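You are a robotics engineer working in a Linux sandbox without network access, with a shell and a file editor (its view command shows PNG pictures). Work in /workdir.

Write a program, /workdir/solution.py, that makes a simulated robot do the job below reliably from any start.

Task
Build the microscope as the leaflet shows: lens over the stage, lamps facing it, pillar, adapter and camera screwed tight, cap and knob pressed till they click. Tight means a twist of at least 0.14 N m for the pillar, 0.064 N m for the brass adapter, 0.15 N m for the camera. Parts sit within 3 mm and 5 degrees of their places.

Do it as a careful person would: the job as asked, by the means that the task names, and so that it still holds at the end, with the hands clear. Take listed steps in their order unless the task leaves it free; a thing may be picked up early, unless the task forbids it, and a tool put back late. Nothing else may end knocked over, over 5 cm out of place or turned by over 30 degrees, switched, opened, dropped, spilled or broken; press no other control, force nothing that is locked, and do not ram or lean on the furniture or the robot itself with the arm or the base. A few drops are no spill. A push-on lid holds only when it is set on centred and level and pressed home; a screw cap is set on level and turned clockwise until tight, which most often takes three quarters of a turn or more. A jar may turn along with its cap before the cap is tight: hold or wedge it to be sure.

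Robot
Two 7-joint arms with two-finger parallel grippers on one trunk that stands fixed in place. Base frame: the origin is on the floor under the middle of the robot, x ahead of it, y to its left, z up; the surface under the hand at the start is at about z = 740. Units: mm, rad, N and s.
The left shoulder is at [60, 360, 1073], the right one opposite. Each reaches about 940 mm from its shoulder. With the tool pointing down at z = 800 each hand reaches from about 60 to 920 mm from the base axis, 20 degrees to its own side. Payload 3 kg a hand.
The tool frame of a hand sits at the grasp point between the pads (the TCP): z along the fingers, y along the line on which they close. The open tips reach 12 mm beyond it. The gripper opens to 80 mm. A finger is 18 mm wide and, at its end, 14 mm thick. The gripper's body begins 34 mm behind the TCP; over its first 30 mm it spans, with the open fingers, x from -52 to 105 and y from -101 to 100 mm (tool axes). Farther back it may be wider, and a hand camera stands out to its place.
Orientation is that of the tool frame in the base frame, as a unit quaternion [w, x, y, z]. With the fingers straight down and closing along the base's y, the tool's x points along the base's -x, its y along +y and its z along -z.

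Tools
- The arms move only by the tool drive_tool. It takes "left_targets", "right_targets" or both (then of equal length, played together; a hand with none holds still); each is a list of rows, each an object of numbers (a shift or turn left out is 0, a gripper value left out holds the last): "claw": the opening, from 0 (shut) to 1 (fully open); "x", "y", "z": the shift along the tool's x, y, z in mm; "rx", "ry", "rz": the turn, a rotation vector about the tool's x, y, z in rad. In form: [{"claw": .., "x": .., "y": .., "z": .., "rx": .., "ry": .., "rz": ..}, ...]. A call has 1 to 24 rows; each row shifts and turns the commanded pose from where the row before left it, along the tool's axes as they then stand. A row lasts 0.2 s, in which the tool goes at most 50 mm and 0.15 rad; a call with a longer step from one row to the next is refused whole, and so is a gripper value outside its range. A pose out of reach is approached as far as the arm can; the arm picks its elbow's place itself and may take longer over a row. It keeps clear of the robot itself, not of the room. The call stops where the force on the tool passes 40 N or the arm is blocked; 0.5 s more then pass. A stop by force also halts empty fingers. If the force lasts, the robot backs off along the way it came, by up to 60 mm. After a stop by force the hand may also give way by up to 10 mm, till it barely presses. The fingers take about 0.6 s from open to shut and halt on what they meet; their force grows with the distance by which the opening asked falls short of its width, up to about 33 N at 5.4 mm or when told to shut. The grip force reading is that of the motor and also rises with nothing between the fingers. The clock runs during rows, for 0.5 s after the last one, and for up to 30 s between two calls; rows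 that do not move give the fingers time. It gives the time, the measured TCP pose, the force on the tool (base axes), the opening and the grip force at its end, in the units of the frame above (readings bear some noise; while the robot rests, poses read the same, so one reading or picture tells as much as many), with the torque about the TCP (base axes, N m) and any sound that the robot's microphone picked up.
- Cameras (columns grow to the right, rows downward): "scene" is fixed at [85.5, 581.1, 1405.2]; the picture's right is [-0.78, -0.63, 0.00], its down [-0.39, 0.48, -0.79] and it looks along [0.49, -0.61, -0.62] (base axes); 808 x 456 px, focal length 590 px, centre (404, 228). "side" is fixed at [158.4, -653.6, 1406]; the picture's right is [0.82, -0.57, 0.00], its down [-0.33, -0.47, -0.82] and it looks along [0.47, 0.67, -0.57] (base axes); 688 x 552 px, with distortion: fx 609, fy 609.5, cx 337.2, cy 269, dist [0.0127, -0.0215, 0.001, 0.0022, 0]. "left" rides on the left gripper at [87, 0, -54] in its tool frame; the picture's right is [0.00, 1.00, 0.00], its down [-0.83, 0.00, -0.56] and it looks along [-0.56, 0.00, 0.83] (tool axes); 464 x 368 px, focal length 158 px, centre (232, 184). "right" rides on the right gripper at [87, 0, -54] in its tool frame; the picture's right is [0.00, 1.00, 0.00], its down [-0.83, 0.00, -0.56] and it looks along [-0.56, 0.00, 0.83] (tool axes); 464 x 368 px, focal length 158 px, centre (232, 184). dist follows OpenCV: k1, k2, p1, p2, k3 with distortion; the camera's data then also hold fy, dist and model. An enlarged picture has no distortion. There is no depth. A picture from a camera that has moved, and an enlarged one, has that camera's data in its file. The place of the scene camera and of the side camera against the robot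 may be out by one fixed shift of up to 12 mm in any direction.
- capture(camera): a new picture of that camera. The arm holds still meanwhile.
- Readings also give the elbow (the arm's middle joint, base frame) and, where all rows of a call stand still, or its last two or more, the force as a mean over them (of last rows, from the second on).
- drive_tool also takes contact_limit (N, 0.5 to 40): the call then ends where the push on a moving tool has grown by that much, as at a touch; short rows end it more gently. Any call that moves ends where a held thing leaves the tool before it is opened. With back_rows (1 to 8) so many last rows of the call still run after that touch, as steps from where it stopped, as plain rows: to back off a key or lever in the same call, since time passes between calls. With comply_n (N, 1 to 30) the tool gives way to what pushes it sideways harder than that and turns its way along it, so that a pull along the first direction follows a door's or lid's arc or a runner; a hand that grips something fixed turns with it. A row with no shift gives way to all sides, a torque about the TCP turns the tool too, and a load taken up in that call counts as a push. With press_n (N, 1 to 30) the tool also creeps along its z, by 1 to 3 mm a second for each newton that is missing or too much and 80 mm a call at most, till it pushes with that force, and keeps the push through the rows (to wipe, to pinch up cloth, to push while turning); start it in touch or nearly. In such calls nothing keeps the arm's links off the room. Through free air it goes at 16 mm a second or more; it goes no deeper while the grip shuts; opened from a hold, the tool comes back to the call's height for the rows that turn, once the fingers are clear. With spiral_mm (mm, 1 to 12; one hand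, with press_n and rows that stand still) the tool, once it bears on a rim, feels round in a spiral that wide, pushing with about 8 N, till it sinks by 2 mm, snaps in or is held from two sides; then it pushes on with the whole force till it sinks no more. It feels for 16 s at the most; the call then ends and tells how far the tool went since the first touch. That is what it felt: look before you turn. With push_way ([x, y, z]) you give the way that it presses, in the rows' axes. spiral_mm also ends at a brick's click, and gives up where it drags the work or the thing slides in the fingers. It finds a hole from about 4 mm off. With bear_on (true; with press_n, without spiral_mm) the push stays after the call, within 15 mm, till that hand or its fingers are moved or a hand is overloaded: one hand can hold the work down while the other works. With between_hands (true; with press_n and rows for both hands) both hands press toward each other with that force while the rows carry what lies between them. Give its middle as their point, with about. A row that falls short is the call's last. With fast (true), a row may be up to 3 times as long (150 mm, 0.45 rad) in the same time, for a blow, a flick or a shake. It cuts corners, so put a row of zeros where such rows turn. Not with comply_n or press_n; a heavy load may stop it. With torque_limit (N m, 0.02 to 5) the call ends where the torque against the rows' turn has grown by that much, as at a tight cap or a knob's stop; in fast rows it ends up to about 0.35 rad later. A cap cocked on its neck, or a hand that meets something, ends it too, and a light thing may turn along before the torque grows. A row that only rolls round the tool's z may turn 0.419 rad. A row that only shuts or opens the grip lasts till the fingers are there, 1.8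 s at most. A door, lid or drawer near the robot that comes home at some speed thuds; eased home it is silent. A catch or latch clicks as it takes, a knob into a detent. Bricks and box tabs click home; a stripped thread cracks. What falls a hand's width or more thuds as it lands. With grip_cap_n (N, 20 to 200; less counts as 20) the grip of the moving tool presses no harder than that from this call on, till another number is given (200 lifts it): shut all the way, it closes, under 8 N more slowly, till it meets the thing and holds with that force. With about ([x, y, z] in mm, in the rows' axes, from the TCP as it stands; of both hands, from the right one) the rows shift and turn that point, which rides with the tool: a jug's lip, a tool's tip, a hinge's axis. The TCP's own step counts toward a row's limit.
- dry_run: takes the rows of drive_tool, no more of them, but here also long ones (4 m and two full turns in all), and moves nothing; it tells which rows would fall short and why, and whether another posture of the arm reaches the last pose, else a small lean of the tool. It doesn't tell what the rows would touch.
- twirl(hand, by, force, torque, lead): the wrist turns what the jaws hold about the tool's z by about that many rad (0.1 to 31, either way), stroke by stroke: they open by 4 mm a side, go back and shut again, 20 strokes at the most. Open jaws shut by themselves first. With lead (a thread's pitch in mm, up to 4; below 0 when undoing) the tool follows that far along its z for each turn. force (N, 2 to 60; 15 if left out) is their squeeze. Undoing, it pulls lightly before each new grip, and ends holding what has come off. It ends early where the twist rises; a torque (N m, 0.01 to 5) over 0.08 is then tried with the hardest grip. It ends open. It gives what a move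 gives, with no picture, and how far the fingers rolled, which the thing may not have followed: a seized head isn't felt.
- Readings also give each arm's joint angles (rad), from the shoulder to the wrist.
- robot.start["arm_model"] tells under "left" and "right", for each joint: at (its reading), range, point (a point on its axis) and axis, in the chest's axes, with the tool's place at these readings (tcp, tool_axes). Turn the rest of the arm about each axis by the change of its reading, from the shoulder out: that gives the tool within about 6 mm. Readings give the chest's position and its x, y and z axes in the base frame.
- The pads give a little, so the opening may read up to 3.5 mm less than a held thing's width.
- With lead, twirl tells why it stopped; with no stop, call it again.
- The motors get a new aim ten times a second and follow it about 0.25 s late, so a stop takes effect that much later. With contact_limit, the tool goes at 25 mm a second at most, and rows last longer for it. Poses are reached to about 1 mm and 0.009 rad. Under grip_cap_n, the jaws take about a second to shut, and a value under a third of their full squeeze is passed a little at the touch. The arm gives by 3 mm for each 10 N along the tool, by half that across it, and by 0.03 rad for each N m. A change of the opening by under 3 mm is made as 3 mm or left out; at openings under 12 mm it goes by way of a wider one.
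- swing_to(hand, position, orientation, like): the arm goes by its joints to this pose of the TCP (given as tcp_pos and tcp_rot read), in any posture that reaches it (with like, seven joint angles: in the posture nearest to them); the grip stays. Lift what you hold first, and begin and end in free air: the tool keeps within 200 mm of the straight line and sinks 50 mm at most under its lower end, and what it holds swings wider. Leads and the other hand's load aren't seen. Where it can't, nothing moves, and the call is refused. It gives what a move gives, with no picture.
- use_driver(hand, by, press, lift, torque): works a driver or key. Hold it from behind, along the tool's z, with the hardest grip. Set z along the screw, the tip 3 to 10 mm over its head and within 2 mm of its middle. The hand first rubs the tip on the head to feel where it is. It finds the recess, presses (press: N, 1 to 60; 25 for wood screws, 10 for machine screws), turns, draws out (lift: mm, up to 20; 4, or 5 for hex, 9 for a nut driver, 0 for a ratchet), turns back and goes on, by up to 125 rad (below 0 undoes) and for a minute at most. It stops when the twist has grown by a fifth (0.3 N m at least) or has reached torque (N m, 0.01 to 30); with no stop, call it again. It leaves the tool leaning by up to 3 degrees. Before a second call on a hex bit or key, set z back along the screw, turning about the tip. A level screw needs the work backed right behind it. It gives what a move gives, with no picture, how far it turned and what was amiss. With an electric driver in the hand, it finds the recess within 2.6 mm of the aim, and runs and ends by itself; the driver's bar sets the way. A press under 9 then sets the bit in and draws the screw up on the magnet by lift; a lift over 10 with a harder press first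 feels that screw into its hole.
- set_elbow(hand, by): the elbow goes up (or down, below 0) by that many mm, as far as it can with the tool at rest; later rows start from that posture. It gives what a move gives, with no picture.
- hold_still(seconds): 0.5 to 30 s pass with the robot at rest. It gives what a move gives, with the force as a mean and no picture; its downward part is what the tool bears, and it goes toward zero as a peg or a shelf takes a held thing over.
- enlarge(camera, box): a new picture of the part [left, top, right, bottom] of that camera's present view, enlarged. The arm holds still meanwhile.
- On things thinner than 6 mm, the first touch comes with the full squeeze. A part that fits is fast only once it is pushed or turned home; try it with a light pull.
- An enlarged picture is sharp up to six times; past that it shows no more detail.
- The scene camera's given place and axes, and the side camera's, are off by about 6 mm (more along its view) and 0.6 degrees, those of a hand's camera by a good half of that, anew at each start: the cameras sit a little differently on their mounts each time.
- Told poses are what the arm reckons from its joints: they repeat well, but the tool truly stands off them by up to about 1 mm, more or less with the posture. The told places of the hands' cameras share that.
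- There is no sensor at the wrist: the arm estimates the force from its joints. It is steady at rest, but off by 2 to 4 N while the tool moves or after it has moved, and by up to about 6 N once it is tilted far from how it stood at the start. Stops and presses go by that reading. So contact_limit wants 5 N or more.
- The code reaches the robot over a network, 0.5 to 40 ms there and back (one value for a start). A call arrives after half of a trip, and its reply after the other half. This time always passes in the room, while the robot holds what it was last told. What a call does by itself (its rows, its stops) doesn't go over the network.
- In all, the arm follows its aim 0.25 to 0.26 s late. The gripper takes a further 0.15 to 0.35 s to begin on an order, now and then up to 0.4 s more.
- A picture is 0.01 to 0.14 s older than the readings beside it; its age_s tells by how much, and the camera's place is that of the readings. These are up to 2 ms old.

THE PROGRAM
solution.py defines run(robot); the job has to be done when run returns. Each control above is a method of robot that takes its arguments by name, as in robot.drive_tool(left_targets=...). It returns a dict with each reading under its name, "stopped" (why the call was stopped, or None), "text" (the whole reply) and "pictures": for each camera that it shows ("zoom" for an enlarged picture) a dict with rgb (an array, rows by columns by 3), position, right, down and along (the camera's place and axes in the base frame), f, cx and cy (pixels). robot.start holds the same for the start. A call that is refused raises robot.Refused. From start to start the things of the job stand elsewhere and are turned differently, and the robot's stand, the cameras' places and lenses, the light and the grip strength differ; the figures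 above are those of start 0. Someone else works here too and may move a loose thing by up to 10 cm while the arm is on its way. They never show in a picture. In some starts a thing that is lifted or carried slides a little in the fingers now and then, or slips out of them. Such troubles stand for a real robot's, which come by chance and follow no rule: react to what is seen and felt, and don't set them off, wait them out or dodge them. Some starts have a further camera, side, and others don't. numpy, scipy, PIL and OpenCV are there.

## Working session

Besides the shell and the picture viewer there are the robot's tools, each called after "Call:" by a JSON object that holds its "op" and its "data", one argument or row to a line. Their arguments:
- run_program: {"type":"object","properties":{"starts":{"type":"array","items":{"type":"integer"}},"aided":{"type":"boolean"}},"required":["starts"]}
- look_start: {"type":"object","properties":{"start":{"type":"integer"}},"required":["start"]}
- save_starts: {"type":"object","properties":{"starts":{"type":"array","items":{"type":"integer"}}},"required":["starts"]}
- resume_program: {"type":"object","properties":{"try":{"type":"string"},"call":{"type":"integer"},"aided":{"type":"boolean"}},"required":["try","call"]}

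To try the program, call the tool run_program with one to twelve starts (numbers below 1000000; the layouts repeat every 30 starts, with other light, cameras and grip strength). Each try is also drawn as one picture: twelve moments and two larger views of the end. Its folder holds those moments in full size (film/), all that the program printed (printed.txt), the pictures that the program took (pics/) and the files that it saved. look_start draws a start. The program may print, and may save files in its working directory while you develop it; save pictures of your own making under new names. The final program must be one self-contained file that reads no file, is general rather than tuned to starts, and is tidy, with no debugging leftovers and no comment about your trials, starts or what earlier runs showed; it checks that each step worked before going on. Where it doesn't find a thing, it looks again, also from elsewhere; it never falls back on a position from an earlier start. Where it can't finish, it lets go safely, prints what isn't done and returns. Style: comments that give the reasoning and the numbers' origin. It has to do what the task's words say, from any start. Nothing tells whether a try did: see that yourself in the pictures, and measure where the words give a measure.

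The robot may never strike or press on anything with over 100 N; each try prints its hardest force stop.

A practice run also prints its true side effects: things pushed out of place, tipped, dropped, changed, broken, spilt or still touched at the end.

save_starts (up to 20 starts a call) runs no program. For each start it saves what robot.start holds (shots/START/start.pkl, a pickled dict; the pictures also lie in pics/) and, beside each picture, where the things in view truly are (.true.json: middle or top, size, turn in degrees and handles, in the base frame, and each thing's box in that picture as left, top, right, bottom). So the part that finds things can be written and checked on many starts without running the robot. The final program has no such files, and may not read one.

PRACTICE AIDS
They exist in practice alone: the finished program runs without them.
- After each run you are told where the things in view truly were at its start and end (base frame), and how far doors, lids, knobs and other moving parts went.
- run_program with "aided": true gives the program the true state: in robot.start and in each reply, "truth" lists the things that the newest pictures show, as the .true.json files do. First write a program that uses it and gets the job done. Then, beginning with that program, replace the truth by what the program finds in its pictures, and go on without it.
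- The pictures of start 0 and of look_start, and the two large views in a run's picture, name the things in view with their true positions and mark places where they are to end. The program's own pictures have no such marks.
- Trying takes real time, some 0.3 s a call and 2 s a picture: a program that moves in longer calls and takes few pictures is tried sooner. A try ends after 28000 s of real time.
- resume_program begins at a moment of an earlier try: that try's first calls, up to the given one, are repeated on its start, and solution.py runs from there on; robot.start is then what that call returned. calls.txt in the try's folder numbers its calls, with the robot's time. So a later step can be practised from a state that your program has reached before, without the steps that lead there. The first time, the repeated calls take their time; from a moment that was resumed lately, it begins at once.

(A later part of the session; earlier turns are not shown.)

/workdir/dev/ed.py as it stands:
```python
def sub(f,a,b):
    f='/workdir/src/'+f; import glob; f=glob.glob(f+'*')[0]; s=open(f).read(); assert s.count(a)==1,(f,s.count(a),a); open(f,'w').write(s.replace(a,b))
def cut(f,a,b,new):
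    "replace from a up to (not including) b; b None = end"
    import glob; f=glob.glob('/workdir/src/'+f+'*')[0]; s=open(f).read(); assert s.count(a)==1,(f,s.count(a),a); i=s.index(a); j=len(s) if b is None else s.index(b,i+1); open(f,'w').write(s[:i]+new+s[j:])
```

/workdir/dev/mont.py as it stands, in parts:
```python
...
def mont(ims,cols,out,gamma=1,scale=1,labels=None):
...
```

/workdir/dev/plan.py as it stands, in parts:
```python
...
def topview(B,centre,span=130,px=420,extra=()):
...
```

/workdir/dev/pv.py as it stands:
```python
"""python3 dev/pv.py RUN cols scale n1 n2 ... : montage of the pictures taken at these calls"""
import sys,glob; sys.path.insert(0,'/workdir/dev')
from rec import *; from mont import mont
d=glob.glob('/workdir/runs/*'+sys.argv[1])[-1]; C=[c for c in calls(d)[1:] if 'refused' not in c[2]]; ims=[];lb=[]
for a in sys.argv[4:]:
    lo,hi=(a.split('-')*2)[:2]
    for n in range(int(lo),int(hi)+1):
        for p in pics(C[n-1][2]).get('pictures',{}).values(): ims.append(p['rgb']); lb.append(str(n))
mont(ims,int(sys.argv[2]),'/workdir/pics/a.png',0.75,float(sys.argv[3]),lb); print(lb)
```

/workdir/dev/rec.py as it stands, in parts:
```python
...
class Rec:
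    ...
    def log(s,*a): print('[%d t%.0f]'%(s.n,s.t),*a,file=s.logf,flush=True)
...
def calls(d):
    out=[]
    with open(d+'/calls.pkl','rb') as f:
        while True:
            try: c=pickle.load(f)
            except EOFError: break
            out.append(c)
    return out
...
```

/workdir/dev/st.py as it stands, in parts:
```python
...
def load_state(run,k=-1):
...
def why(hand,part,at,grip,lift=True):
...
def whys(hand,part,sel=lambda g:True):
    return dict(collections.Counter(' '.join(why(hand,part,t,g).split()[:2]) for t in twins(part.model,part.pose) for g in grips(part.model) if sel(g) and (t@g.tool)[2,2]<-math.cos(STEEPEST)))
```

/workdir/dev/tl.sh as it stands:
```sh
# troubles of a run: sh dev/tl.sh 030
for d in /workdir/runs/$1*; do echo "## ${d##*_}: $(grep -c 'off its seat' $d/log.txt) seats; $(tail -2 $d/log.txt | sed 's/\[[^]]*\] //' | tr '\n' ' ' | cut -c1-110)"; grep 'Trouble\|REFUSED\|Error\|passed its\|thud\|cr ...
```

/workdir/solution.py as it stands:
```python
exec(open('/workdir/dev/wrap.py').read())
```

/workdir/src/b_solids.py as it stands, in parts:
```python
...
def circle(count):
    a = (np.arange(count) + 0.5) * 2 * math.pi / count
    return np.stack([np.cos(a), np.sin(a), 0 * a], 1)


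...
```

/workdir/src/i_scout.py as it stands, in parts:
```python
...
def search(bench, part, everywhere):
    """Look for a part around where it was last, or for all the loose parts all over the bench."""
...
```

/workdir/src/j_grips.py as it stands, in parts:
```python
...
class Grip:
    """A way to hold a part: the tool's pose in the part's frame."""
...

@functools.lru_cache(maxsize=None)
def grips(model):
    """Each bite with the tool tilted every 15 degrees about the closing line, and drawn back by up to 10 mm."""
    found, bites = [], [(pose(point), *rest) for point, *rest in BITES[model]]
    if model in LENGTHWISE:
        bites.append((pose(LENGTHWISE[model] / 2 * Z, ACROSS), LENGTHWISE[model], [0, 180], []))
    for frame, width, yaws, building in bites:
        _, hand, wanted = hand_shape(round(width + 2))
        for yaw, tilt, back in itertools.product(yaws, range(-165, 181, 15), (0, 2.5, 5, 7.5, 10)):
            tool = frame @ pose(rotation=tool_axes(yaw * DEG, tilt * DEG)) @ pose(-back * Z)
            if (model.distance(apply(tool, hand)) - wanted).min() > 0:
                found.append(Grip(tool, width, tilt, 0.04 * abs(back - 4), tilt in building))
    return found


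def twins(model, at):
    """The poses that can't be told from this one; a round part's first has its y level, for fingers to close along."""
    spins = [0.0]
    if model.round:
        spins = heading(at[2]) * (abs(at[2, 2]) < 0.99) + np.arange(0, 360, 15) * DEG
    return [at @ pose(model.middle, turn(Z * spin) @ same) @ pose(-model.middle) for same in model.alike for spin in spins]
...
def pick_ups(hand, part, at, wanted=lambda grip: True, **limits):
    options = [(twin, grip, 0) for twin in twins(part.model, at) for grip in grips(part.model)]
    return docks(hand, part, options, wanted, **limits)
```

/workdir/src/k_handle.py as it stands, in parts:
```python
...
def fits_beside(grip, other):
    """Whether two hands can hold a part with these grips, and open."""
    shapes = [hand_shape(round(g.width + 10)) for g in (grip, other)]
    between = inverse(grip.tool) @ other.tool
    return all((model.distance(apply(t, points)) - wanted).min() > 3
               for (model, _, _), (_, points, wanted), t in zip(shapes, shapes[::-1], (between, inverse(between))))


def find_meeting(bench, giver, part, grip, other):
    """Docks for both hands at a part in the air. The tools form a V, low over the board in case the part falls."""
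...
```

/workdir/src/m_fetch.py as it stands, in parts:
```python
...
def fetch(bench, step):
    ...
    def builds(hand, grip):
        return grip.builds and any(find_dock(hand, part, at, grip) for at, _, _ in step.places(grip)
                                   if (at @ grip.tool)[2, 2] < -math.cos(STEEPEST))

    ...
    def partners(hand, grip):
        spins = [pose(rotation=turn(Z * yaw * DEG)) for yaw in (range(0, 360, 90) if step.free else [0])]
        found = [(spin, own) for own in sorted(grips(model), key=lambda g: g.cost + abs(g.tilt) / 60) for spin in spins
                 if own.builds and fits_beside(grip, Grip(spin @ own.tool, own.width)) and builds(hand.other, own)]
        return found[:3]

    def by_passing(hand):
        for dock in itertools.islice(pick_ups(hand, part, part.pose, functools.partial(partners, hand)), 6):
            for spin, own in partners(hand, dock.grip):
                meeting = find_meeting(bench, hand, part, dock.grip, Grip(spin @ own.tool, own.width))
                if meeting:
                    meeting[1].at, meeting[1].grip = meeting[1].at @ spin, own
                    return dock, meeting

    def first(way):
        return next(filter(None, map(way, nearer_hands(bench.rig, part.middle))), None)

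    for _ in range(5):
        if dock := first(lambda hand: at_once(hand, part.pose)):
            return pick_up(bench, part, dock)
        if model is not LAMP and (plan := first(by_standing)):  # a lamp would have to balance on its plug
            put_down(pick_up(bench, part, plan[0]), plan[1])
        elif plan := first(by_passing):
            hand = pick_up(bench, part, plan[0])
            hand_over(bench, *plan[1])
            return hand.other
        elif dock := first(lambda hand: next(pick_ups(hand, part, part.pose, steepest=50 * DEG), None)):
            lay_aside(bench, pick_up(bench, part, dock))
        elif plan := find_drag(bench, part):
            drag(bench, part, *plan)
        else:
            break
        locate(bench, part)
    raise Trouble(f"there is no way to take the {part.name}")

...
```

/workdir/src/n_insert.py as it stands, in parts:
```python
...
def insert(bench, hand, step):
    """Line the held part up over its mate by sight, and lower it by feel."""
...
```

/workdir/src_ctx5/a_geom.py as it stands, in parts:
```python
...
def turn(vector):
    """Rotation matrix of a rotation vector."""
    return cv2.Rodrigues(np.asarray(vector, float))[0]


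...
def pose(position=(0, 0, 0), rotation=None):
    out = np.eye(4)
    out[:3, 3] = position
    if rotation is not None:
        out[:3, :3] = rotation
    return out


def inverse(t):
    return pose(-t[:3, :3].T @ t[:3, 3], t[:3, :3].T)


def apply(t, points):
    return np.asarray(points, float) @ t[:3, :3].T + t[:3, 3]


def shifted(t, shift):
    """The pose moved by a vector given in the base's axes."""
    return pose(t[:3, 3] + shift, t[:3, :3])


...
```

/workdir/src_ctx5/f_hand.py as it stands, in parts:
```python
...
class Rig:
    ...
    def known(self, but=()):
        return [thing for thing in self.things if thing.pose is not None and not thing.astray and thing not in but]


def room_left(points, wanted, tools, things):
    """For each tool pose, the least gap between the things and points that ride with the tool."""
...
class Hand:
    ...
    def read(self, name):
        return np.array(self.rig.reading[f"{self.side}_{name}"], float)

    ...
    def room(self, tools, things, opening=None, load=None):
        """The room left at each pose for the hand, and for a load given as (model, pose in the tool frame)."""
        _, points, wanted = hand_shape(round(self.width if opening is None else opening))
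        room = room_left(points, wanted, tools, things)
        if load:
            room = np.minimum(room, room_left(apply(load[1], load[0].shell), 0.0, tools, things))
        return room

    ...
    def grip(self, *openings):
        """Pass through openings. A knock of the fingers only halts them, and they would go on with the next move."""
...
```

```bash
cd /workdir; cat > /tmp/e.py <<'E'
exec(open('/workdir/dev/ed.py').read())
sub('m','''        for dock in itertools.islice(pick_ups(hand, part, part.pose, functools.partial(partners, hand)), 6):
''','''        picks = pick_ups(hand, part, part.pose, lambda grip: grip.width != LENGTHWISE.get(model) and partners(hand, grip),
                         steepest=35 * DEG)
        for dock in itertools.islice(picks, 5):
''')
sub('m',"pick_ups(hand, part, part.pose, steepest=50 * DEG)","pick_ups(hand, part, part.pose, steepest=60 * DEG)")
E
python3 /tmp/e.py; export OMP_NUM_THREADS=1; (python3 dev/plan.py b 30 33 34 37 31 > /tmp/p1.txt 2>&1 & python3 dev/plan.py b 44 56 57 38 52 59 46 54 > /tmp/p2.txt 2>&1; wait); cat /tmp/p1.txt /tmp/p2.txt | sed 's/ o14//g; s/ c[0-9].[0-9]//g; s/ yaw[-0-9]*//g; s/ at \[[^]]*\]//g' | cut -c1-250
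```

```text
30 lamp [170. -14. -10.] t96 26.6s take r tilt-150 z30 lean20 | DOWN r tilt-150 z30 lean30 t90 | take r tilt90 z23 lean0 | PASS r tilt90 z23 lean65 > l tilt0 z55 lean35 | put l tilt0 z55 lean0 h0
33 lamp [-115. -201.   -7.] t90 33.3s take r tilt180 z30 lean1 | DOWN r tilt180 z30 lean0 t90 | take r tilt90 z23 lean0 | PASS r tilt90 z23 lean45 > l tilt0 z55 lean45 | put l tilt0 z55 lean0 h0
33 cap [ 110. -318.  -13.] t19 15.8s take r tilt15 z17 lean6 | DOWN r tilt15 z17 lean15 t0 | take l tilt0 z15 lean0 | put l tilt0 z15 lean0 h0
33 lens UNSEEN
34 lamp [ -51. -117.   -7.] t90 33.2s DRAG r tilt0 z31 lean0 [  6. -22.   0.] | take r tilt180 z30 lean1 | DOWN r tilt180 z30 lean0 t90 | take r tilt-105 z21 lean15 | PASS r tilt-105 z21 lean67 > l tilt-45 z57 lean33 | put l tilt-45 z57 lean45 h0
37 lamp [ -45. -148.   -7.] t90 32.2s take r tilt150 z30 lean31 | DOWN r tilt150 z30 lean30 t90 | take r tilt-105 z20 lean15 | PASS r tilt-105 z20 lean67 > l tilt-45 z57 lean33 | put l tilt-45 z57 lean45 h0
37 lens [176. -51.   2.] t95 26.0s take r tilt-150 z13 lean56 | DOWN r tilt-150 z13 lean60 t90 | take r tilt-90 z22 lean0 | PASS r tilt-90 z22 lean28 > l tilt0 z70 lean62 | put l tilt0 z70 lean2 h0
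44 lamp [-108. -230.   -7.] t90 34.3s take r tilt180 z30 lean0 | DOWN r tilt180 z30 lean0 t90 | take r tilt-105 z21 lean15 | PASS r tilt-105 z21 lean67 > l tilt-45 z57 lean33 | put l tilt-45 z57 lean45 h0
56 lamp [ -55. -111.   -6.] t90 32.3s take r tilt180 z30 lean1 | DOWN r tilt180 z30 lean0 t90 | take r tilt-105 z21 lean15 | PASS r tilt-105 z21 lean67 > l tilt-45 z57 lean33 | put l tilt-45 z57 lean45 h0
57 lamp [-148. -145.  -11.] t72 31.8s take r tilt-120 z18 lean48 | DOWN r tilt-120 z18 lean30 t90 | take r tilt-105 z21 lean15 | PASS r tilt-105 z21 lean67 > l tilt-45 z57 lean33 | put l tilt-45 z57 lean45 h0
38 lamp [ 100. -152.   -6.] t90 16.5s take r tilt-105 z21 lean15 | PASS r tilt-105 z21 lean67 > l tilt-45 z57 lean33 | put l tilt-45 z57 lean45 h0
52 lens [217.  -4.  -0.] t84 11.7s take l tilt-120 z59 lean38 | DOWN l tilt-120 z59 lean30 t90 | take r tilt-60 z64 lean30 | DOWN r tilt-60 z64 lean60 t0 | take r tilt0 z70 lean0 | put r tilt0 z70 lean2 h0
52 camera [180. -58.   3.] t17 16.7s DRAG r tilt0 z64 lean0 [ -6. -22.   0.] | take r tilt0 z34 lean17 | put r tilt0 z34 lean2 h0
54 lamp [ 122. -215.   -7.] t90 15.7s take r tilt-105 z21 lean15 | PASS r tilt-105 z21 lean67 > l tilt-45 z57 lean33 | put l tilt-45 z57 lean45 h0
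```

```bash
cd /workdir; cat > /tmp/e.py <<'E'
exec(open('/workdir/dev/ed.py').read())
cut('m','    @functools.lru_cache(maxsize=None)\n    def partners','    def first(way)','''    @functools.lru_cache(maxsize=None)
    def partners(hand, tilt, grip):
        """The best grips for the other hand to take over with, tilted that far at most."""
        if grip.width == LENGTHWISE.get(model):
            return []
        spins = [pose(rotation=turn(Z * yaw * DEG)) for yaw in (range(0, 360, 90) if step.free else [0])]
        owns = sorted((g for g in grips(model) if g.builds and abs(g.tilt) <= tilt), key=lambda g: g.cost + abs(g.tilt) / 60)
        found = ((spin, own) for own in owns for spin in spins
                 if fits_beside(grip, Grip(spin @ own.tool, own.width)) and builds(hand.other, own))
        return list(itertools.islice(found, 3))

    def by_passing(tilt, hand):
        picks = pick_ups(hand, part, part.pose, functools.partial(partners, hand, tilt), steepest=35 * DEG)
        for dock in itertools.islice(picks, 5):
            for spin, own in partners(hand, tilt, dock.grip):
                if meeting := find_meeting(bench, hand, part, dock.grip, Grip(spin @ own.tool, own.width)):
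                    meeting[1].at, meeting[1].grip = meeting[1].at @ spin, own
                    return dock, meeting

''')
sub('m',"elif plan := first(by_passing):","elif plan := first(functools.partial(by_passing, 0)) or first(functools.partial(by_passing, 90)):")
E
python3 /tmp/e.py; export OMP_NUM_THREADS=1; (python3 dev/plan.py b 34 37 > /tmp/p1.txt 2>&1 & python3 dev/plan.py b 44 56 38 > /tmp/p2.txt 2>&1; wait); cat /tmp/p1.txt /tmp/p2.txt | sed 's/ o14//g; s/ c[0-9].[0-9]//g; s/ yaw[-0-9]*//g; s/ at \[[^]]*\]//g' | cut -c1-250
```

```text
34 lamp [ -51. -117.   -7.] t90 12.4s DRAG r tilt0 z31 lean0 [  6. -22.   0.] | take r tilt180 z30 lean1 | DOWN r tilt180 z30 lean0 t90 | take r tilt-120 z18 lean30 | PASS r tilt-120 z18 lean64 > l tilt0 z60 lean64 | put l tilt0 z60 lean0 h0
37 lamp [ -45. -148.   -7.] t90 10.6s take r tilt150 z30 lean31 | DOWN r tilt150 z30 lean30 t90 | take l tilt90 z23 lean0 | PASS l tilt90 z23 lean49 > r tilt0 z55 lean49 | put r tilt0 z55 lean0 h0
37 lens [176. -51.   2.] t95 32.7s take r tilt-150 z13 lean56 | DOWN r tilt-150 z13 lean60 t90 | take r tilt-90 z22 lean0 | PASS r tilt-90 z22 lean28 > l tilt0 z70 lean62 | put l tilt0 z70 lean2 h0
44 lamp [-108. -230.   -7.] t90 11.1s take r tilt180 z30 lean0 | DOWN r tilt180 z30 lean0 t90 | take r tilt90 z23 lean0 | PASS r tilt90 z23 lean28 > l tilt0 z55 lean62 | put l tilt0 z55 lean0 h0
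56 lamp [ -55. -111.   -6.] t90 9.8s take r tilt180 z30 lean1 | DOWN r tilt180 z30 lean0 t90 | take l tilt90 z23 lean0 | PASS l tilt90 z23 lean49 > r tilt0 z55 lean49 | put r tilt0 z55 lean0 h0
```

Call:
{"op": "run_program", "data": {
  "starts": [60,64,82,77]
}}

```text
start 60: the program ran to its end; ended at 417 s after 207 calls; force stops 0; side effects: none; picture: runs/032_start60/film.png
truly, at the start (base frame, mm): stage disc middle [493.0, 125.0, 761.0], turned -90.0 degrees; lamp middle [750.0, -30.0, 756.0], turned 151.0 degrees; lamp middle [717.0, -376.0, 770.0], turned -69.0 degrees; height sleeve middle [651.0, 178.0, 783.0], turned 28.0 degrees; focus arm middle [569.0, 309.0, 763.0], turned -122.0 degrees; zoom lens middle [727.0, -149.0, 784.0], turned -32.0 degrees; dimmer knob middle [580.0, 208.0, 756.0], turned 83.0 degrees; pillar middle [693.0, 115.0, 837.0], turned -90.0 degrees; pillar cap middle [749.0, -231.0, 753.0], turned -122.0 degrees; brass adapter middle [689.0, -262.0, 766.0], turned 28.0 degrees; camera middle [469.0, -83.0, 771.0], turned 75.0 degrees; microscope foot middle [608.0, -15.0, 764.0], turned -90.0 degrees; microscope work board middle [593.0, -15.0, 751.0], turned -90.0 degrees
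truly, at the end (base frame, mm): stage disc middle [580.0, -15.0, 765.0], turned -135.0 degrees; lamp middle [754.0, -28.0, 749.0], turned 154.0 degrees; lamp middle [717.0, -376.0, 770.0], turned -69.0 degrees; height sleeve middle [651.0, 178.0, 783.0], turned 28.0 degrees; focus arm middle [569.0, 309.0, 763.0], turned -122.0 degrees; zoom lens middle [727.0, -149.0, 784.0], turned -32.0 degrees; dimmer knob middle [580.0, 208.0, 756.0], turned 83.0 degrees; pillar middle [693.0, 115.0, 837.0], turned -90.0 degrees; pillar cap middle [749.0, -231.0, 753.0], turned -122.0 degrees; brass adapter middle [689.0, -262.0, 766.0], turned 28.0 degrees; camera middle [469.0, -83.0, 771.0], turned 75.0 degrees

start 64: the program ran to its end; ended at 1948 s after 1347 calls; force stops 4, the hardest at 40 N; side effects: none; picture: runs/032_start64/film.png
truly, at the start (base frame, mm): stage disc middle [443.0, 125.0, 761.0], turned -90.0 degrees; lamp middle [479.0, -132.0, 757.0], turned 17.0 degrees; lamp middle [408.0, -301.0, 757.0], turned 7.0 degrees; height sleeve middle [711.0, 196.0, 775.0], turned 135.0 degrees; focus arm middle [557.0, 236.0, 765.0], turned 21.0 degrees; zoom lens middle [744.0, -146.0, 763.0], turned -91.0 degrees; dimmer knob middle [413.0, 255.0, 756.0], turned 31.0 degrees; pillar middle [643.0, 115.0, 837.0], turned -90.0 degrees; pillar cap middle [616.0, -315.0, 755.0], turned 170.0 degrees; brass adapter middle [643.0, -220.0, 766.0], turned -90.0 degrees; camera middle [396.0, -43.0, 771.0], turned -140.0 degrees; microscope foot middle [558.0, -15.0, 764.0], turned -90.0 degrees; microscope work board middle [543.0, -15.0, 751.0], turned -90.0 degrees; white charging lead middle [667.0, -410.0, 742.0]; small flat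 plug middle [766.0, -384.0, 744.0], turned -90.0 degrees; wide plug middle [767.0, -436.0, 744.0], turned -90.0 degrees
truly, at the end (base frame, mm): stage disc middle [537.0, -13.0, 765.0], turned 16.0 degrees; lamp middle [537.0, 39.0, 796.0], turned -90.0 degrees; lamp middle [536.0, -65.0, 796.0], turned 90.0 degrees; height sleeve middle [626.0, -13.0, 803.0], turned 109.0 degrees; focus arm middle [578.0, -13.0, 854.0], turned -90.0 degrees; zoom lens middle [537.0, -14.0, 833.0], turned -179.0 degrees; dimmer knob middle [489.0, 41.0, 775.0], turned -153.0 degrees; pillar middle [626.0, -14.0, 857.0], turned -20.0 degrees; pillar cap middle [626.0, -14.0, 945.0], turned 161.0 degrees; brass adapter middle [535.0, -14.0, 882.0], turned -104.0 degrees; camera middle [534.0, -14.0, 917.0], turned -179.0 degrees

start 82: the program ran to its end; ended at 1214 s after 762 calls; force stops 0; side effects: none; picture: runs/032_start82/film.png
truly, at the start (base frame, mm): stage disc middle [443.0, 225.0, 761.0], turned -90.0 degrees; lamp middle [437.0, -18.0, 757.0], turned -81.0 degrees; lamp middle [383.0, -159.0, 770.0], turned -44.0 degrees; height sleeve middle [752.0, 311.0, 757.0], turned -89.0 degrees; focus arm middle [563.0, 278.0, 765.0], turned -1.0 degrees; zoom lens middle [747.0, 81.0, 763.0], turned -99.0 degrees; dimmer knob middle [490.0, 367.0, 756.0], turned -53.0 degrees; pillar middle [643.0, 215.0, 837.0], turned -90.0 degrees; pillar cap middle [627.0, -140.0, 755.0], turned -35.0 degrees; brass adapter middle [708.0, -221.0, 762.0], turned 161.0 degrees; camera middle [710.0, 27.0, 767.0], turned -136.0 degrees; microscope foot middle [558.0, 85.0, 764.0], turned -90.0 degrees; microscope work board middle [543.0, 85.0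, 751.0], turned -90.0 degrees; white charging lead middle [667.0, -310.0, 742.0]; small flat plug middle [766.0, -284.0, 744.0], turned -90.0 degrees; wide plug middle [767.0, -336.0, 744.0], turned -90.0 degrees
truly, at the end (base frame, mm): stage disc middle [529.0, 86.0, 765.0], turned -45.0 degrees; lamp middle [530.0, 138.0, 796.0], turned -89.0 degrees; lamp middle [530.0, 33.0, 796.0], turned 90.0 degrees; height sleeve middle [619.0, 86.0, 803.0], turned 1.0 degrees; focus arm middle [573.0, 73.0, 854.0], turned -75.0 degrees; zoom lens middle [747.0, 81.0, 763.0], turned -99.0 degrees; dimmer knob middle [482.0, 140.0, 775.0], turned 109.0 degrees; pillar middle [620.0, 86.0, 857.0], turned -7.0 degrees; pillar cap middle [620.0, 86.0, 945.0], turned -38.0 degrees; brass adapter middle [708.0, -221.0, 762.0], turned 160.0 degrees; camera middle [710.0, 27.0, 767.0], turned -136.0 degrees

start 77: the program ran to its end; ended at 1584 s after 1108 calls; force stops 3, the hardest at 40 N; side effects: none; picture: runs/032_start77/film.png
truly, at the start (base frame, mm): stage disc middle [493.0, 175.0, 761.0], turned -90.0 degrees; lamp middle [419.0, -85.0, 751.0], turned -77.0 degrees; lamp middle [751.0, -166.0, 770.0], turned 96.0 degrees; height sleeve middle [653.0, 227.0, 783.0], turned -63.0 degrees; focus arm middle [627.0, 306.0, 765.0], turned -85.0 degrees; zoom lens middle [460.0, 40.0, 784.0], turned 157.0 degrees; dimmer knob middle [527.0, 299.0, 756.0], turned 148.0 degrees; pillar middle [693.0, 165.0, 837.0], turned -90.0 degrees; pillar cap middle [719.0, -295.0, 747.0], turned 70.0 degrees; brass adapter middle [673.0, -182.0, 766.0], turned -96.0 degrees; camera middle [613.0, -99.0, 771.0], turned 51.0 degrees; microscope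 foot middle [608.0, 35.0, 764.0], turned -90.0 degrees; white charging lead middle [717.0, -360.0, 742.0]; microscope work board middle [593.0, 35.0, 751.0], turned -90.0 degrees; small flat plug middle [816.0, -334.0, 744.0], turned -90.0 degrees; wide plug middle [817.0, -386.0, 744.0], turned -90.0 degrees
truly, at the end (base frame, mm): stage disc middle [585.0, 35.0, 765.0], turned -140.0 degrees; lamp middle [585.0, 87.0, 796.0], turned -90.0 degrees; lamp middle [584.0, -17.0, 796.0], turned 90.0 degrees; height sleeve middle [675.0, 34.0, 803.0], turned -134.0 degrees; focus arm middle [626.0, 36.0, 854.0], turned -91.0 degrees; zoom lens middle [585.0, 37.0, 833.0], turned 36.0 degrees; dimmer knob middle [537.0, 89.0, 775.0], turned -13.0 degrees; pillar middle [675.0, 35.0, 857.0], turned -10.0 degrees; pillar cap middle [674.0, 35.0, 945.0], turned 162.0 degrees; brass adapter middle [583.0, 37.0, 882.0], turned -169.0 degrees; camera middle [582.0, 38.0, 917.0], turned 84.0 degrees
```

```bash
cd /workdir; sh dev/tl.sh 032 120
```

```text
## start60: 1 seats; Not done: lamp, lamp, knob, pillar, sleeve, focus arm, cap, lens, adapter, camera. end cpu198 
[162] there is no way to take the lamp.
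[169] there is no way to take the lamp.
[176] there is no way to take the lamp.
[183] there is no way to take the lamp.
[190] there is no way to take the lamp.
[197] there is no way to take the lamp.
[204] there is no way to take the lamp.
## start64: 11 seats; The microscope is built. end cpu156 
[113] the disc slipped out of the left hand.
[113] search disc [490.3  64.2 817.6] t1
[199] put_down r
[640] the focus arm slipped out of the right hand.
[640] search focus arm [557.1 235.3 798.3] t1
[700] there is no way to put the focus arm in its place.
[700] put_down r
[743] there is no way to put the focus arm in its place.
[744] put_down l
[771] put_down l
[1008]    ! r [528.7 -15.3 889. ] F [-1.  1.  1.] w34.2 the force on the tool passed its limit  
[1049]    ! r [528.5 -15.1 890.6] F [-1. -0. -0.] w36.8 the force on the tool passed its limit  
[1093]    ! r [529.8 -14.6 888. ] F [-0. -1. -3.] w33.2 the force on the tool passed its limit  
[1187]    ! r [531.3 -13.5 930.9] F [-2. -0. -3.] w44.0 the force on the tool passed its limit  
## start77: 11 seats; The microscope is built. end cpu109 
[838]    ! r [578.3  32.3 890.9] F [-1.  0. -1.] w36.3 the force on the tool passed its limit  
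[862]    ! r [578.8  32.8 888.1] F [-3.  3. -1.] w33.3 the force on the tool passed its limit  
[880]    ! r [579.1  36.9 887.6] F [-3.  1.  5.] w32.9 the force on the tool passed its limit  
## start82: 8 seats; Not done: lens, adapter, camera. end cpu204 
[645] the fingers met something on their way to the lens.
[664] the fingers met something on their way to the lens.
[682] the fingers met something on their way to the lens.
[701] the fingers met something on their way to the lens.
[720] the fingers met something on their way to the lens.
[739] the fingers met something on their way to the lens.
[758] the fingers met something on their way to the lens.
```

```bash
cd /workdir; sed -n '/===== lamp/,$p' runs/032_start60/log.txt | head -14 | cut -c1-150; echo; sed -n '/===== lens/,$p' runs/032_start82/log.txt | head -12 | cut -c1-170; grep 'focus arm' runs/032_start82/log.txt | tail -5 | cut -c1-150; echo; sed -n '/===== focus/,/===== cap/p' runs/032_start64/log.txt | cut -c1-150
```

```text
[135 t181] ===== lamp cpu44
[146 t197] locate lamp [749.7 -30.2 755.1] t96 -> 
[146 t197] drag lamp [749.7 -30.2 755.1] t96 r tilt0 z28 lean0 yaw30 o14 c0.0
[150 t214]    ~ glance lamp [ 0.1 -0.2 -0.1] [-0.1 -0.  -0. ] 0.81
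[153 t218]    ! r [749.7 -30.5 777.6] F [-0. -1.  1.] w0.0 stopped in row 4 (right hand): the force on the tool changed by as muc 
[154 t219]    ! r [765.2 -14.2 769.9] F [-2. -2.  3.] w0.0  
[162 t229] locate lamp [753.3 -28.8 748.4] t90 -> 
[162 t229] Trouble: there is no way to take the lamp.
[162 t229] ===== lamp cpu70
[169 t250] locate lamp [753.4 -28.7 748.7] t90 -> 
[169 t250] Trouble: there is no way to take the lamp.
[169 t250] ===== lamp cpu92
[176 t278] locate lamp [753.4 -28.7 748.8] t90 -> 
[176 t278] Trouble: there is no way to take the lamp.

[626 t875] ===== lens cpu79
[636 t892] locate lens [747.8  81.2 763.4] t84 -> 
[636 t892] take lens [747.8  81.2 763.4] t84 l tilt-120 z59 lean39 yaw-191 o14 c1.4
[643 t920]    ~ glance lens [0.  0.1 0. ] [0. 0. 0.] 0.74
[645 t926] Trouble: the fingers met something on their way to the lens.
[645 t926] ===== lens cpu98
[655 t941] locate lens [748.   81.1 763.5] t84 -> 
[655 t941] take lens [748.   81.1 763.5] t84 l tilt-120 z59 lean38 yaw-191 o14 c1.4
[662 t968]    ~ glance lens [0.  0.1 0. ] [-0. -0.  0.] 0.76
[664 t974] Trouble: the fingers met something on their way to the lens.
[664 t974] ===== lens cpu116
[674 t990] locate lens [748.2  81.5 763.3] t84 -> 
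[547 t770] insert l focus arm [563.4 277.9 821. ] t1
[552 t777]    ~ check_hold focus arm [ 0.4 -0.1  0.6] [ 0.4  0.3 -0.5] 0.42
[556 t781]    ~ check_hold focus arm [-0.1  0.4 -0.5] [-0.3 -0.6  0.7] 0.56
[560 t791] lower l focus arm [572.2  85.6 853.2] t0 0.00 -> 1.00
[581 t816] focus arm: 0.2 mm aside, 0.7 mm above, 1.5 degrees off its seat (0.67)

[620 t897] ===== focus arm cpu86
[626 t905] locate focus arm [557.4 235.8 765.2] t0 -> 
[628 t911] take focus arm [557.4 235.8 765.2] t0 r tilt0 z13 lean0 yaw-249 o14 c0.0
[635 t920]    ~ glance focus arm [-0.1 -0.1 -0.2] [-0. -0. -0.] 0.75
[640 t927]    ! r [572.  196.5 794.2] F [-0. -1. -1.] w14.0 stopped in row 1 (right hand): the held thing left the tool; the comma 
[640 t927] Trouble: the focus arm slipped out of the right hand.
[640 t927] ===== focus arm cpu89
[640 t927] search focus arm [557.1 235.3 798.3] t1
[641 t928]    ! r [571.7 196.3 793.8] F [ 1. -2. -1.] w0.0 stopped (right hand): the held thing left the tool; the commanded pose 
[659 t952] locate focus arm [558.9 236.4 765.1] t0 -> 
[661 t957] take focus arm [558.9 236.4 765.1] t0 r tilt0 z13 lean0 yaw-250 o14 c0.0
[668 t966]    ~ glance focus arm [-0.4  0.1 -0. ] [-0. -0. -0.] 0.75
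[676 t974]    ~ check_hold focus arm [-0.7 -0.4  0.1] [-0.8  0.   0.2] 0.37
[676 t974] insert r focus arm [557.6 235.5 808.7] t1
[682 t982]    ~ check_hold focus arm [ 0.3 -0.  -0.1] [-0.4  0.  -0. ] 0.57
[686 t985]    ~ check_hold focus arm [ 0.5  0.3 -0.3] [ 0.3 -0.3 -0. ] 0.54
[687 t985]    ~ refit pillar [-0.9  0.5 -0.5] [0.1 0.1 0. ] 0.48
[689 t992]    ! r [529.6 -15.4 927.1] F [ 3. -0. -1.] w55.8 stopped in row 14 (right hand): the force on the tool changed by as mu 
[690 t1005]    ! r [529.8 -25.5 923.9] F [-4.  5.  6.] w55.0  
[692 t1008]    ! r [530.1 -26.6 923.8] F [-0.  3. -0.] w55.0 stopped in row 3 (right hand): the force on the tool changed by as muc 
[693 t1022]    ! r [529.8 -19.2 920.1] F [-1. -2.  1.] w54.8 stopped in row 3 (right hand): it sank and bears again, or is held fro 
[694 t1023]    ! r [529.7 -18.8 920. ] F [-1. -1. -1.] w54.8 stopped in row 3 (right hand): the force on the tool changed by as muc 
[695 t1032]    ! r [530.3 -22.5 915.3] F [-2. -2.  0.] w54.8 stopped in row 3 (right hand): it sank and bears again, or is held fro 
[695 t1032] lower r focus arm [572.3 -26.  920.8] t5 0.00 -> 0.00
[700 t1035]    ~ check_hold focus arm [-2.   0.  11.9] [ -0.5 -13.8  -0.1] 0.27
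[700 t1035] Trouble: there is no way to put the focus arm in its place.
[700 t1035] lay_aside r
[700 t1035] put_down r
[704 t1044]    ! r [510.7 178.9 765.4] F [-1. -0. -0.] w54.8 stopped in row 6 (right hand): the force on the tool changed by as muc 
[709 t1050] ===== focus arm cpu101
[720 t1064] locate focus arm [552.8 164.3 765.3] t0 -> 
[720 t1064] take focus arm [552.8 164.3 765.3] t0 l tilt0 z13 lean0 yaw-18 o14 c0.0
[724 t1071]    ~ glance focus arm [-0.2  0.  -0.3] [ 0.  0. -0.] 0.79
[732 t1079]    ~ check_hold focus arm [-0.1 -0.2  0.1] [ 0.5  0.2 -0.3] 0.42
[732 t1079] insert l focus arm [552.1 163.9 809.5] t1
[738 t1086]    ~ check_hold focus arm [ 0.7 -0.4 -6.3] [-0.3  8.5 -0.3] 0.39
[743 t1090]    ~ check_hold focus arm [  1.    0.4 -19.5] [-0.7 29.1  0.3] 0.57
[743 t1090] Trouble: there is no way to put the focus arm in its place.
[743 t1090] lay_aside l
[744 t1093] put_down l
[754 t1107] ===== focus arm cpu110
[760 t1114] locate focus arm [545.3 160.2 765.1] t0 -> 
[760 t1114] take focus arm [545.3 160.2 765.1] t0 l tilt0 z25 lean0 yaw0 o14 c0.0
[764 t1122]    ~ glance focus arm [ 0.1 -0.2 -0. ] [-0. -0.  0.] 0.78
[771 t1130]    ~ check_hold focus arm [ 0.2 -0.2 -0.5] [ 0.  -0.3  0. ] 0.73
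[771 t1130] put_down l
[774 t1135]    ! l [594.  209.4 774. ] F [-2.  1.  0.] w41.8 stopped in row 6 (left hand): the force on the tool changed by as much 
[785 t1148] locate focus arm [545.3 209.2 765. ] t0 -> 
[785 t1148] take focus arm [545.3 209.2 765. ] t0 l tilt0 z13 lean0 yaw0 o14 c0.0
[789 t1156]    ~ glance focus arm [ 0.3  0.1 -0.1] [ 0.  0. -0.] 0.77
[797 t1164]    ~ check_hold focus arm [ 0.2 -0.3 -0. ] [-0.1  0.4 -0. ] 0.32
[797 t1164] insert l focus arm [545.9 208.9 807.7] t0
[803 t1171]    ~ check_hold focus arm [ 0.1  0.7 -0.7] [0.4 0.2 0.2] 0.47
[807 t1175]    ~ check_hold focus arm [-0.2 -0.4  0.8] [-0.2  0.  -0. ] 0.48
[808 t1175]    ~ refit pillar [ 0.  -0.4 -0. ] [ 0.  0. -0.] 0.58
[811 t1185] lower l focus arm [571.5 -15.5 853.7] t0 0.00 -> 1.00
[811 t1185] centre_lens l
[824 t1199]    ~ refit foot [-0.3  0.  -0. ] [ 0.  0. -0.] 0.83
[832 t1209]    ~ refit pillar [ 0.8 -0.3 -0. ] [0. 0. 0.] 0.73
[832 t1209] focus arm: 0.8 mm aside, 1.2 mm above, 1.5 degrees off its seat (0.67)
[832 t1209] ===== cap cpu125
```

```bash
cd /workdir; cat dev/replay.py; python3 dev/cl.py 032_start64 680 700 | cut -c1-170; python3 dev/pv.py 032_start64 3 0.9 675 681-682 685-687 699-700 737-743
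```

```text
"""solution.py stub: replay recorded calls with the truth logged. set RUN, FIRST, LAST before exec"""
import sys; sys.path.insert(0,'/workdir/dev')
from rec import *
import glob
from scipy.spatial.transform import Rotation as R_
np.set_printoptions(precision=1,suppress=True,linewidth=200)
def run(robot):
    R=Rec(robot); C=[c for c in calls(glob.glob('/workdir/runs/'+RUN)[0])[1:] if 'refused' not in c[2]]; last={}
    for n in range(FIRST+1,LAST+1):
        name,a,_=C[n-1]
        if name=='enlarge': continue
        r=getattr(R,name)(**a); s=a.get('hand') or ('right' if 'right_targets' in a else 'left'); rows=a.get(s+'_targets',[])
        T={t['name']:t for t in r.get('truth',[])}; now={k[-6:]:np.r_[T[k]['centre'],T[k]['tilt']] for k in('stage disc','zoom lens','camera') if k in T}
        if any(k not in last or np.abs(v-last[k]).max()>1.5 for k,v in now.items()) or r['stopped']:
            last.update(now); tot={k:round(sum(x.get(k,0) for x in rows),1) for k in('x','y','z','rz','claw')}
            m=R_.from_quat(np.roll(r[s+'_tcp_rot'],-1)).as_matrix()
            R.log(n,' '.join('%s%g'%kv for kv in tot.items() if kv[1]),np.array(r[s+'_tcp_pos']),'y%.0f'%np.degrees(np.arctan2(m[1,1],m[0,1])),'w%.0f'%r[s+'_width'],*[v.astype(int) for v in now.values()],(r['stopped'] or '').split(':')[-1][4:11])
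680 hold_ l 0  | [ 399.9  500.  1149.8] yaw90 ax [-0.1  0.1] F [-2.  2. -0.] T-0.07 w49.8  
683 drive r 1 x0.43 y-0.67 z18.41 | [528.5 -15.5 972.2] yaw90 ax [ 0.6 -0.1] F [-0. -0. -2.] T0.08 w55.8  
684 hold_ l 0  | [ 399.9  500.  1149.8] yaw90 ax [-0.1  0.1] F [-1.  1. -0.] T-0.06 w49.8  
688 drive r 1 x1.19 z-0.23 | [527.9 -15.  972.9] yaw90 ax [ 0.5 -0.1] F [-2. -1. -2.] T0.02 w55.8  
689 drive r 24 x0.71 y0.42 z93.37 conta=8.0 | [529.6 -15.4 927.1] yaw90 ax [ 0.8 -0.2] F [ 3. -0. -1.] T0.07 w55.8 row  the force on the tool changed b
690 drive r 3  press=8.0 | [529.8 -25.5 923.9] yaw87 ax [0.9 0.7] F [-1. -0.  5.] T0.25 w55.0  
691 drive r 3 x-0.05 z-3.2 | [530.1 -26.3 924.2] yaw87 ax [0.5 0.4] F [-2.  5.  1.] T0.47 w55.0  
692 drive r 19 x0.66 y-0.58 z75.92 conta=8.0 | [530.1 -26.6 923.8] yaw87 ax [0.6 0.8] F [-0.  3. -0.] T0.33 w55.0 row  the force on the tool changed b
693 drive r 3  press=13.0 | [529.8 -19.2 920.1] yaw82 ax [2.6 3.4] F [-1.  0.  6.] T-0.05 w54.8 row  it sank and bears again, or is 
694 drive r 19 x2.87 y-4.79 z74.41 conta=8.0 | [529.7 -18.8 920. ] yaw82 ax [2.9 3.5] F [-1. -1. -1.] T-0.16 w54.8 row  the force on the tool changed b
695 drive r 3  press=8.0 | [530.3 -22.5 915.3] yaw85 ax [3.3 4.1] F [-1. -0.  5.] T-0.26 w54.8 row  it sank and bears again, or is 
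696 drive r 4 x-4.03 y6.11 z-79.66 | [530.4 -22.6 994.7] yaw85 ax [3.2 4. ] F [ 1.  0. -3.] T-0.01 w54.8  
697 swing r 0  | [528.7 -14.2 990.3] yaw90 ax [ 0.  -0.1] F [-0. -2. -1.] T0.04 w54.8  
698 hold_ l 0  | [ 399.7  500.1 1149.8] yaw90 ax [-0.1  0.1] F [-1.  1.  1.] T-0.03 w49.8  
['675', '681', '682', '685', '686', '687', '699', '700', '737', '738', '742', '743']
```

View /workdir/pics/a.png

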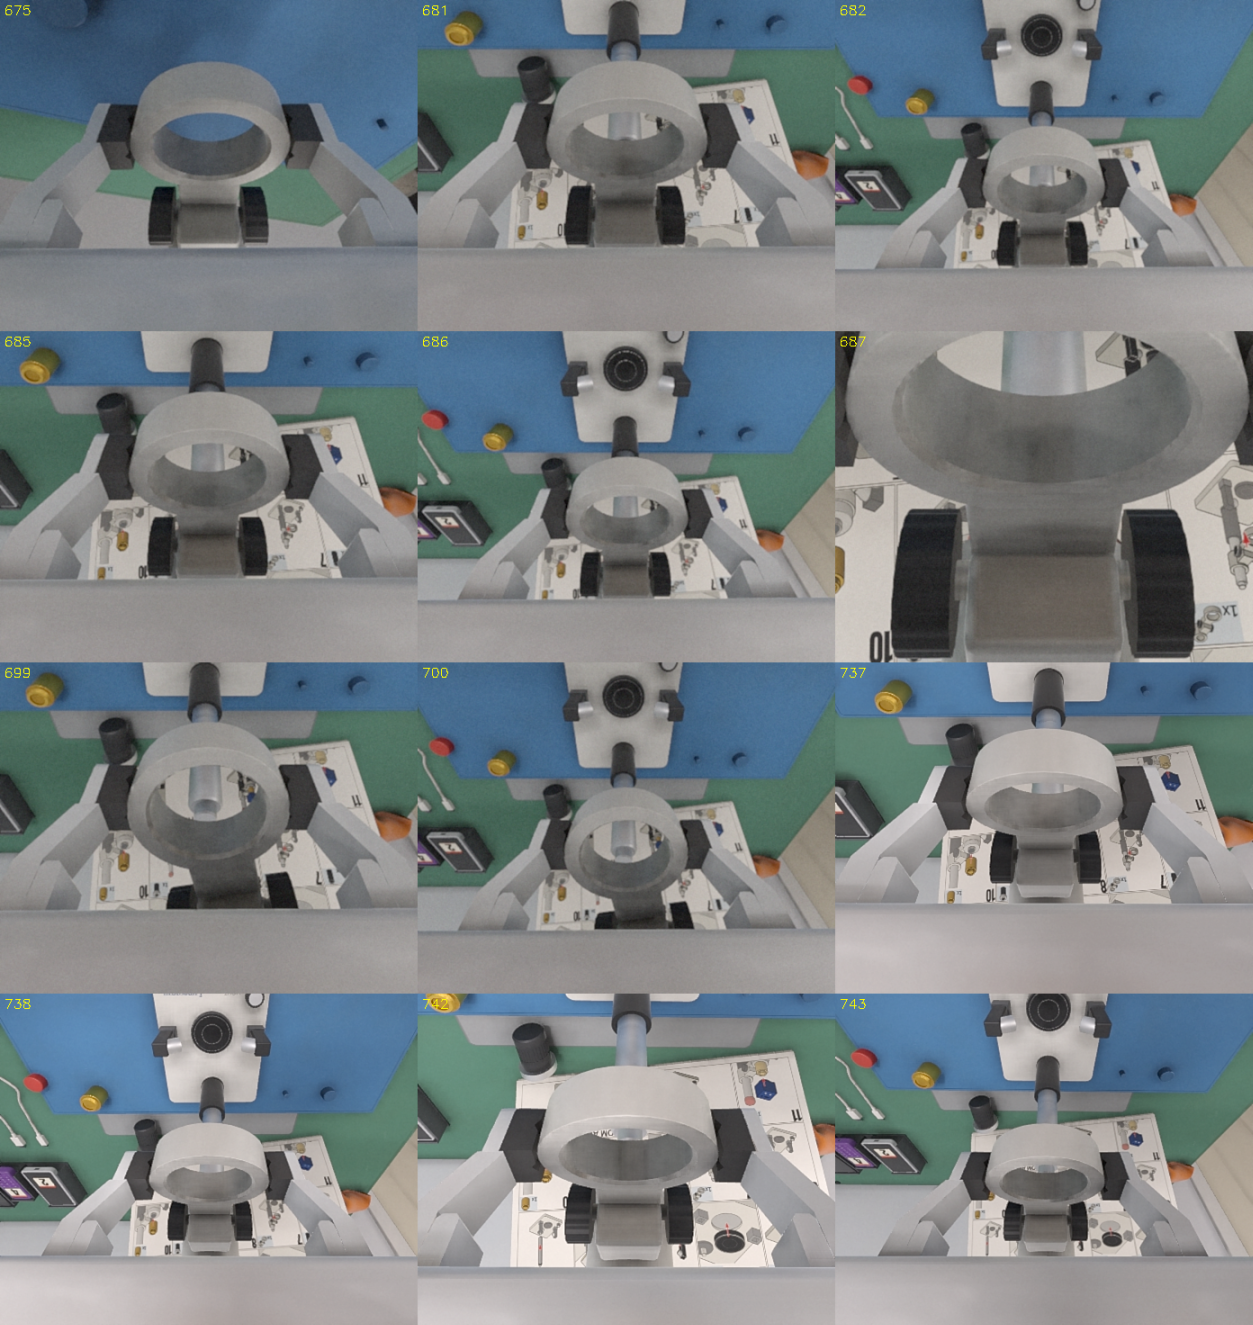

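```bash
cd /workdir; cat > dev/pull.py <<'E'
"""sideways pull during each first lowering: python3 dev/pull.py part run..."""
import sys,glob,re; sys.path.insert(0,'/workdir/dev')
from rec import *
for pat in sys.argv[2:]:
  for d in sorted(glob.glob('/workdir/runs/'+pat+'*')):
    L=[l for l in open(d+'/log.txt') if re.search(r'lower . '+sys.argv[1],l)]
    if not L: continue
    C=[c for c in calls(d)[1:] if 'refused' not in c[2]]; out=[]
    for l in L:
        n=int(l[1:].split()[0]); s={'l':'left','r':'right'}[l.split()[3]]; m=n
        while C[m-1][0]!='enlarge' and m>n-12: m-=1
        a=np.array(C[m][2][s+'_tcp_pos']); b=np.array(C[n-1][2][s+'_tcp_pos'])
        out.append('%s %s calls%d F%s %s'%(s[0],(b-a).round(1),n-m-1,np.round(C[n-1][2][s+'_wrist_force']),l.split()[-1][0]))
    print(d[-11:],' | '.join(out))
E
python3 dev/pull.py focus 027 030 032
```

```text
027_start11 l [   0.6   -0.6 -122.5] calls2 F[-0.  1. -2.] 1
027_start35 l [   0.7   -0.4 -123.2] calls2 F[-4.  2.  2.] 1
/027_start5 l [   0.2    0.2 -123.3] calls2 F[-3. -0. -0.] 1
030_start32 r [   0.    -1.  -123.2] calls2 F[5. 0. 4.] 1
030_start41 l [   0.3   -0.4 -122.8] calls2 F[ 4. -1.  3.] 1
030_start47 l [  7.6   2.1 -81.4] calls6 F[ 3. -1. -1.] 0 | l [   9.    -3.2 -144.7] calls6 F[ 4. -1. -0.] 1
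030_start65 l [  -1.2    0.4 -123.6] calls2 F[0. 0. 3.] 1
032_start64 r [  2.4  -7.5 -57.6] calls7 F[-2. -2.  0.] 0 | l [   1.3   -1.2 -123. ] calls2 F[-1.  2.  3.] 1
032_start77 l [   0.4    0.  -122.4] calls2 F[2. 0. 2.] 1
032_start82 l [  -0.3   -0.4 -124. ] calls2 F[-4.  2.  1.] 1
```

```bash
cd /workdir; cat > /tmp/t6.py <<'E'
exec(open('/workdir/dev/plan.py').read())
rig,B,steps=load_state('032_start60',-1); part=steps[1].part; model,at=part.model,part.pose; things=rig.known(but=[part])
print(apply(inverse(B.board.pose),part.middle), [(t.name,t.margin) for t in things])
for h in rig.hands[1:]:
    print(h.side,whys(h,part,lambda g:g.width>60),whys(h,part,lambda g:g.width<60))
    for g in grips(LAMP):
        t=at@g.tool
        if g.width>60 and t[2,2]<-0.8 and g.cost>0.2: print(g.tilt,t[:3,3].round(),t[:3,0].round(1),why(h,part,at,g))
for length in (8,20,40,65):
    row=[]
    for way in circle(12):
        shift=way*(length+15); path=np.array([shifted(at,s*shift) for s in np.linspace(0,1,12)]); room=room_left(model.shell+3*at[2,:3],0.0,path,things)
        row.append('%.0f'%room.min() if room.min()<min(room[0],1.5)-.5 else ('ok' if any(next(pick_ups(h,part,shifted(at,way*length),steepest=20*DEG),None) for h in rig.hands) else 'no'))
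    print(length,'%.1f'%room[0],row)
ims=[topview(B,part.middle,150,450)]
rig,B,steps=load_state('032_start82',-1); ims.append(topview(B,B.parts[6].middle,150,450))
mont(ims,2,'/workdir/pics/a.png',1,1,['60','82'])
E
OMP_NUM_THREADS=1 python3 /tmp/t6.py; python3 dev/cl.py 032_start82 640 647 | cut -c1-200;  python3 dev/cl.py 032_start60 150 156 | cut -c1-200
```

```text
[173.99 -13.44 -15.34] [('trunk', 0.0), ('foot', 0.0), ('board', 0.0), ('table', 0.0), ('leaflet', 2.0), ('camera', 3.0), ('cap', 3.0), ('adapter', 3.0), ('focus arm', 3.0), ('pillar', 3.0), ('disc', 1.0), ('lens', 3.0), ('sleeve', 3.0), ('lamp', 3.0), ('knob', 3.0)]
right {'room table': 53, 'room lens': 39, 'room foot': 7, 'room pillar': 7, 'room leaflet': 4} {'room lens': 37, 'room table': 7, 'room leaflet': 26}
-165 [758. -31. 758.] [-0.9  0.4 -0.3] room lens -5.5
-150 [756. -30. 757.] [-0.8  0.4 -0.5] room foot -10.6
150 [765. -34. 757.] [-0.8  0.4  0.5] room lens -10.5
165 [763. -33. 758.] [-0.9  0.4  0.3] room lens -8.8
180 [760. -32. 758.] [-0.9  0.4 -0. ] room lens -9.1
-165 [763. -33. 758.] [ 0.9 -0.4 -0.3] room lens -8.8
-150 [765. -34. 757.] [ 0.8 -0.4 -0.5] room lens -10.5
150 [756. -30. 757.] [ 0.8 -0.4  0.5] room pillar -6.9
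165 [758. -31. 758.] [ 0.9 -0.4  0.3] room lens -5.5
180 [760. -32. 758.] [ 0.9 -0.4  0. ] room lens -9.1
8 0.5 ['no', 'no', 'no', '-3', '-4', '-4', '-4', '-4', '-3', 'no', 'no', 'no']
20 0.5 ['no', 'ok', 'no', '-3', '-4', '-4', '-4', '-4', '-3', 'no', 'no', 'no']
40 0.5 ['-3', '-2', 'no', '-4', '-4', '-8', '-8', '-4', '-4', 'no', '-2', '-3']
65 0.5 ['-3', '-3', 'ok', '-4', '-8', '-8', '-8', '-7', '-12', 'no', '-3', '-3']
640 swing l 0  | [769.8  79.8 938.2] yaw-101 ax [ 31. -18.] F [ 0.  0. -0.] T-0.13 w64.0  
641 swing l 0  | [770.7  79.7 887.5] yaw-101 ax [ 31. -18.] F [-0. -1. -0.] T0.19 w64.0  
642 hold_ l 0  | [769.9  80.2 887.7] yaw-101 ax [ 30.9 -18. ] F [-0. -0.  0.] T0.09 w64.0  
644 drive l 1 x0.05 y-0.07 | [769.9  80.2 887.6] yaw-101 ax [ 30.9 -18. ] F [-0. -0.  0.] T0.09 w64.0  
645 drive l 3 x-65.87 y-29.87 z90.69 conta=8.0 | [774.4  80.6 780.7] yaw-101 ax [ 31.6 -18. ] F [-1. -2.  0.] T0.04 w64.0  
646 drive l 5 x65.83 y29.88 z-90.72 | [769.6  79.8 888.3] yaw-101 ax [ 31. -18.] F [-1. -2. -1.] T0.02 w64.0  
647 swing l 0  | [776.7 104.2 921.8] yaw17 ax [12.  -0.6] F [-1. -1. -0.] T-0.25 w64.0  
151 drive r 1 y-0.14 z0.08 | [749.5 -30.8 811.6] yaw120 ax [-0.2 -0.1] F [-0. -1. -1.] T0.04 w0.0  
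152 drive r 1 z32 conta=8.0 | [749.5 -30.4 779.5] yaw120 ax [-0.2 -0.1] F [ 0. -0.  1.] T0.11 w0.0  
153 drive r 4 z8 conta=6.0 | [749.7 -30.5 777.6] yaw120 ax [-0.2 -0.1] F [-0. -1.  1.] T0.12 w0.0 row  the force on the tool changed b
154 drive r 5 x-22.21 y5.97 press=8.0 | [765.2 -14.2 769.9] yaw120 ax [-0.2 -0.1] F [-2. -2.  3.] T-0.07 w0.0  
155 drive r 6 x0.49 y0.13 z-128 | [765.1 -14.9 896.7] yaw120 ax [-0.2 -0.1] F [-2.  0.  0.] T-0.06 w0.0  
156 drive r 1 claw1 | [765.4 -15.  896.9] yaw120 ax [-0.2 -0.1] F [-2.  0. -0.] T-0.06 w79.8  
```

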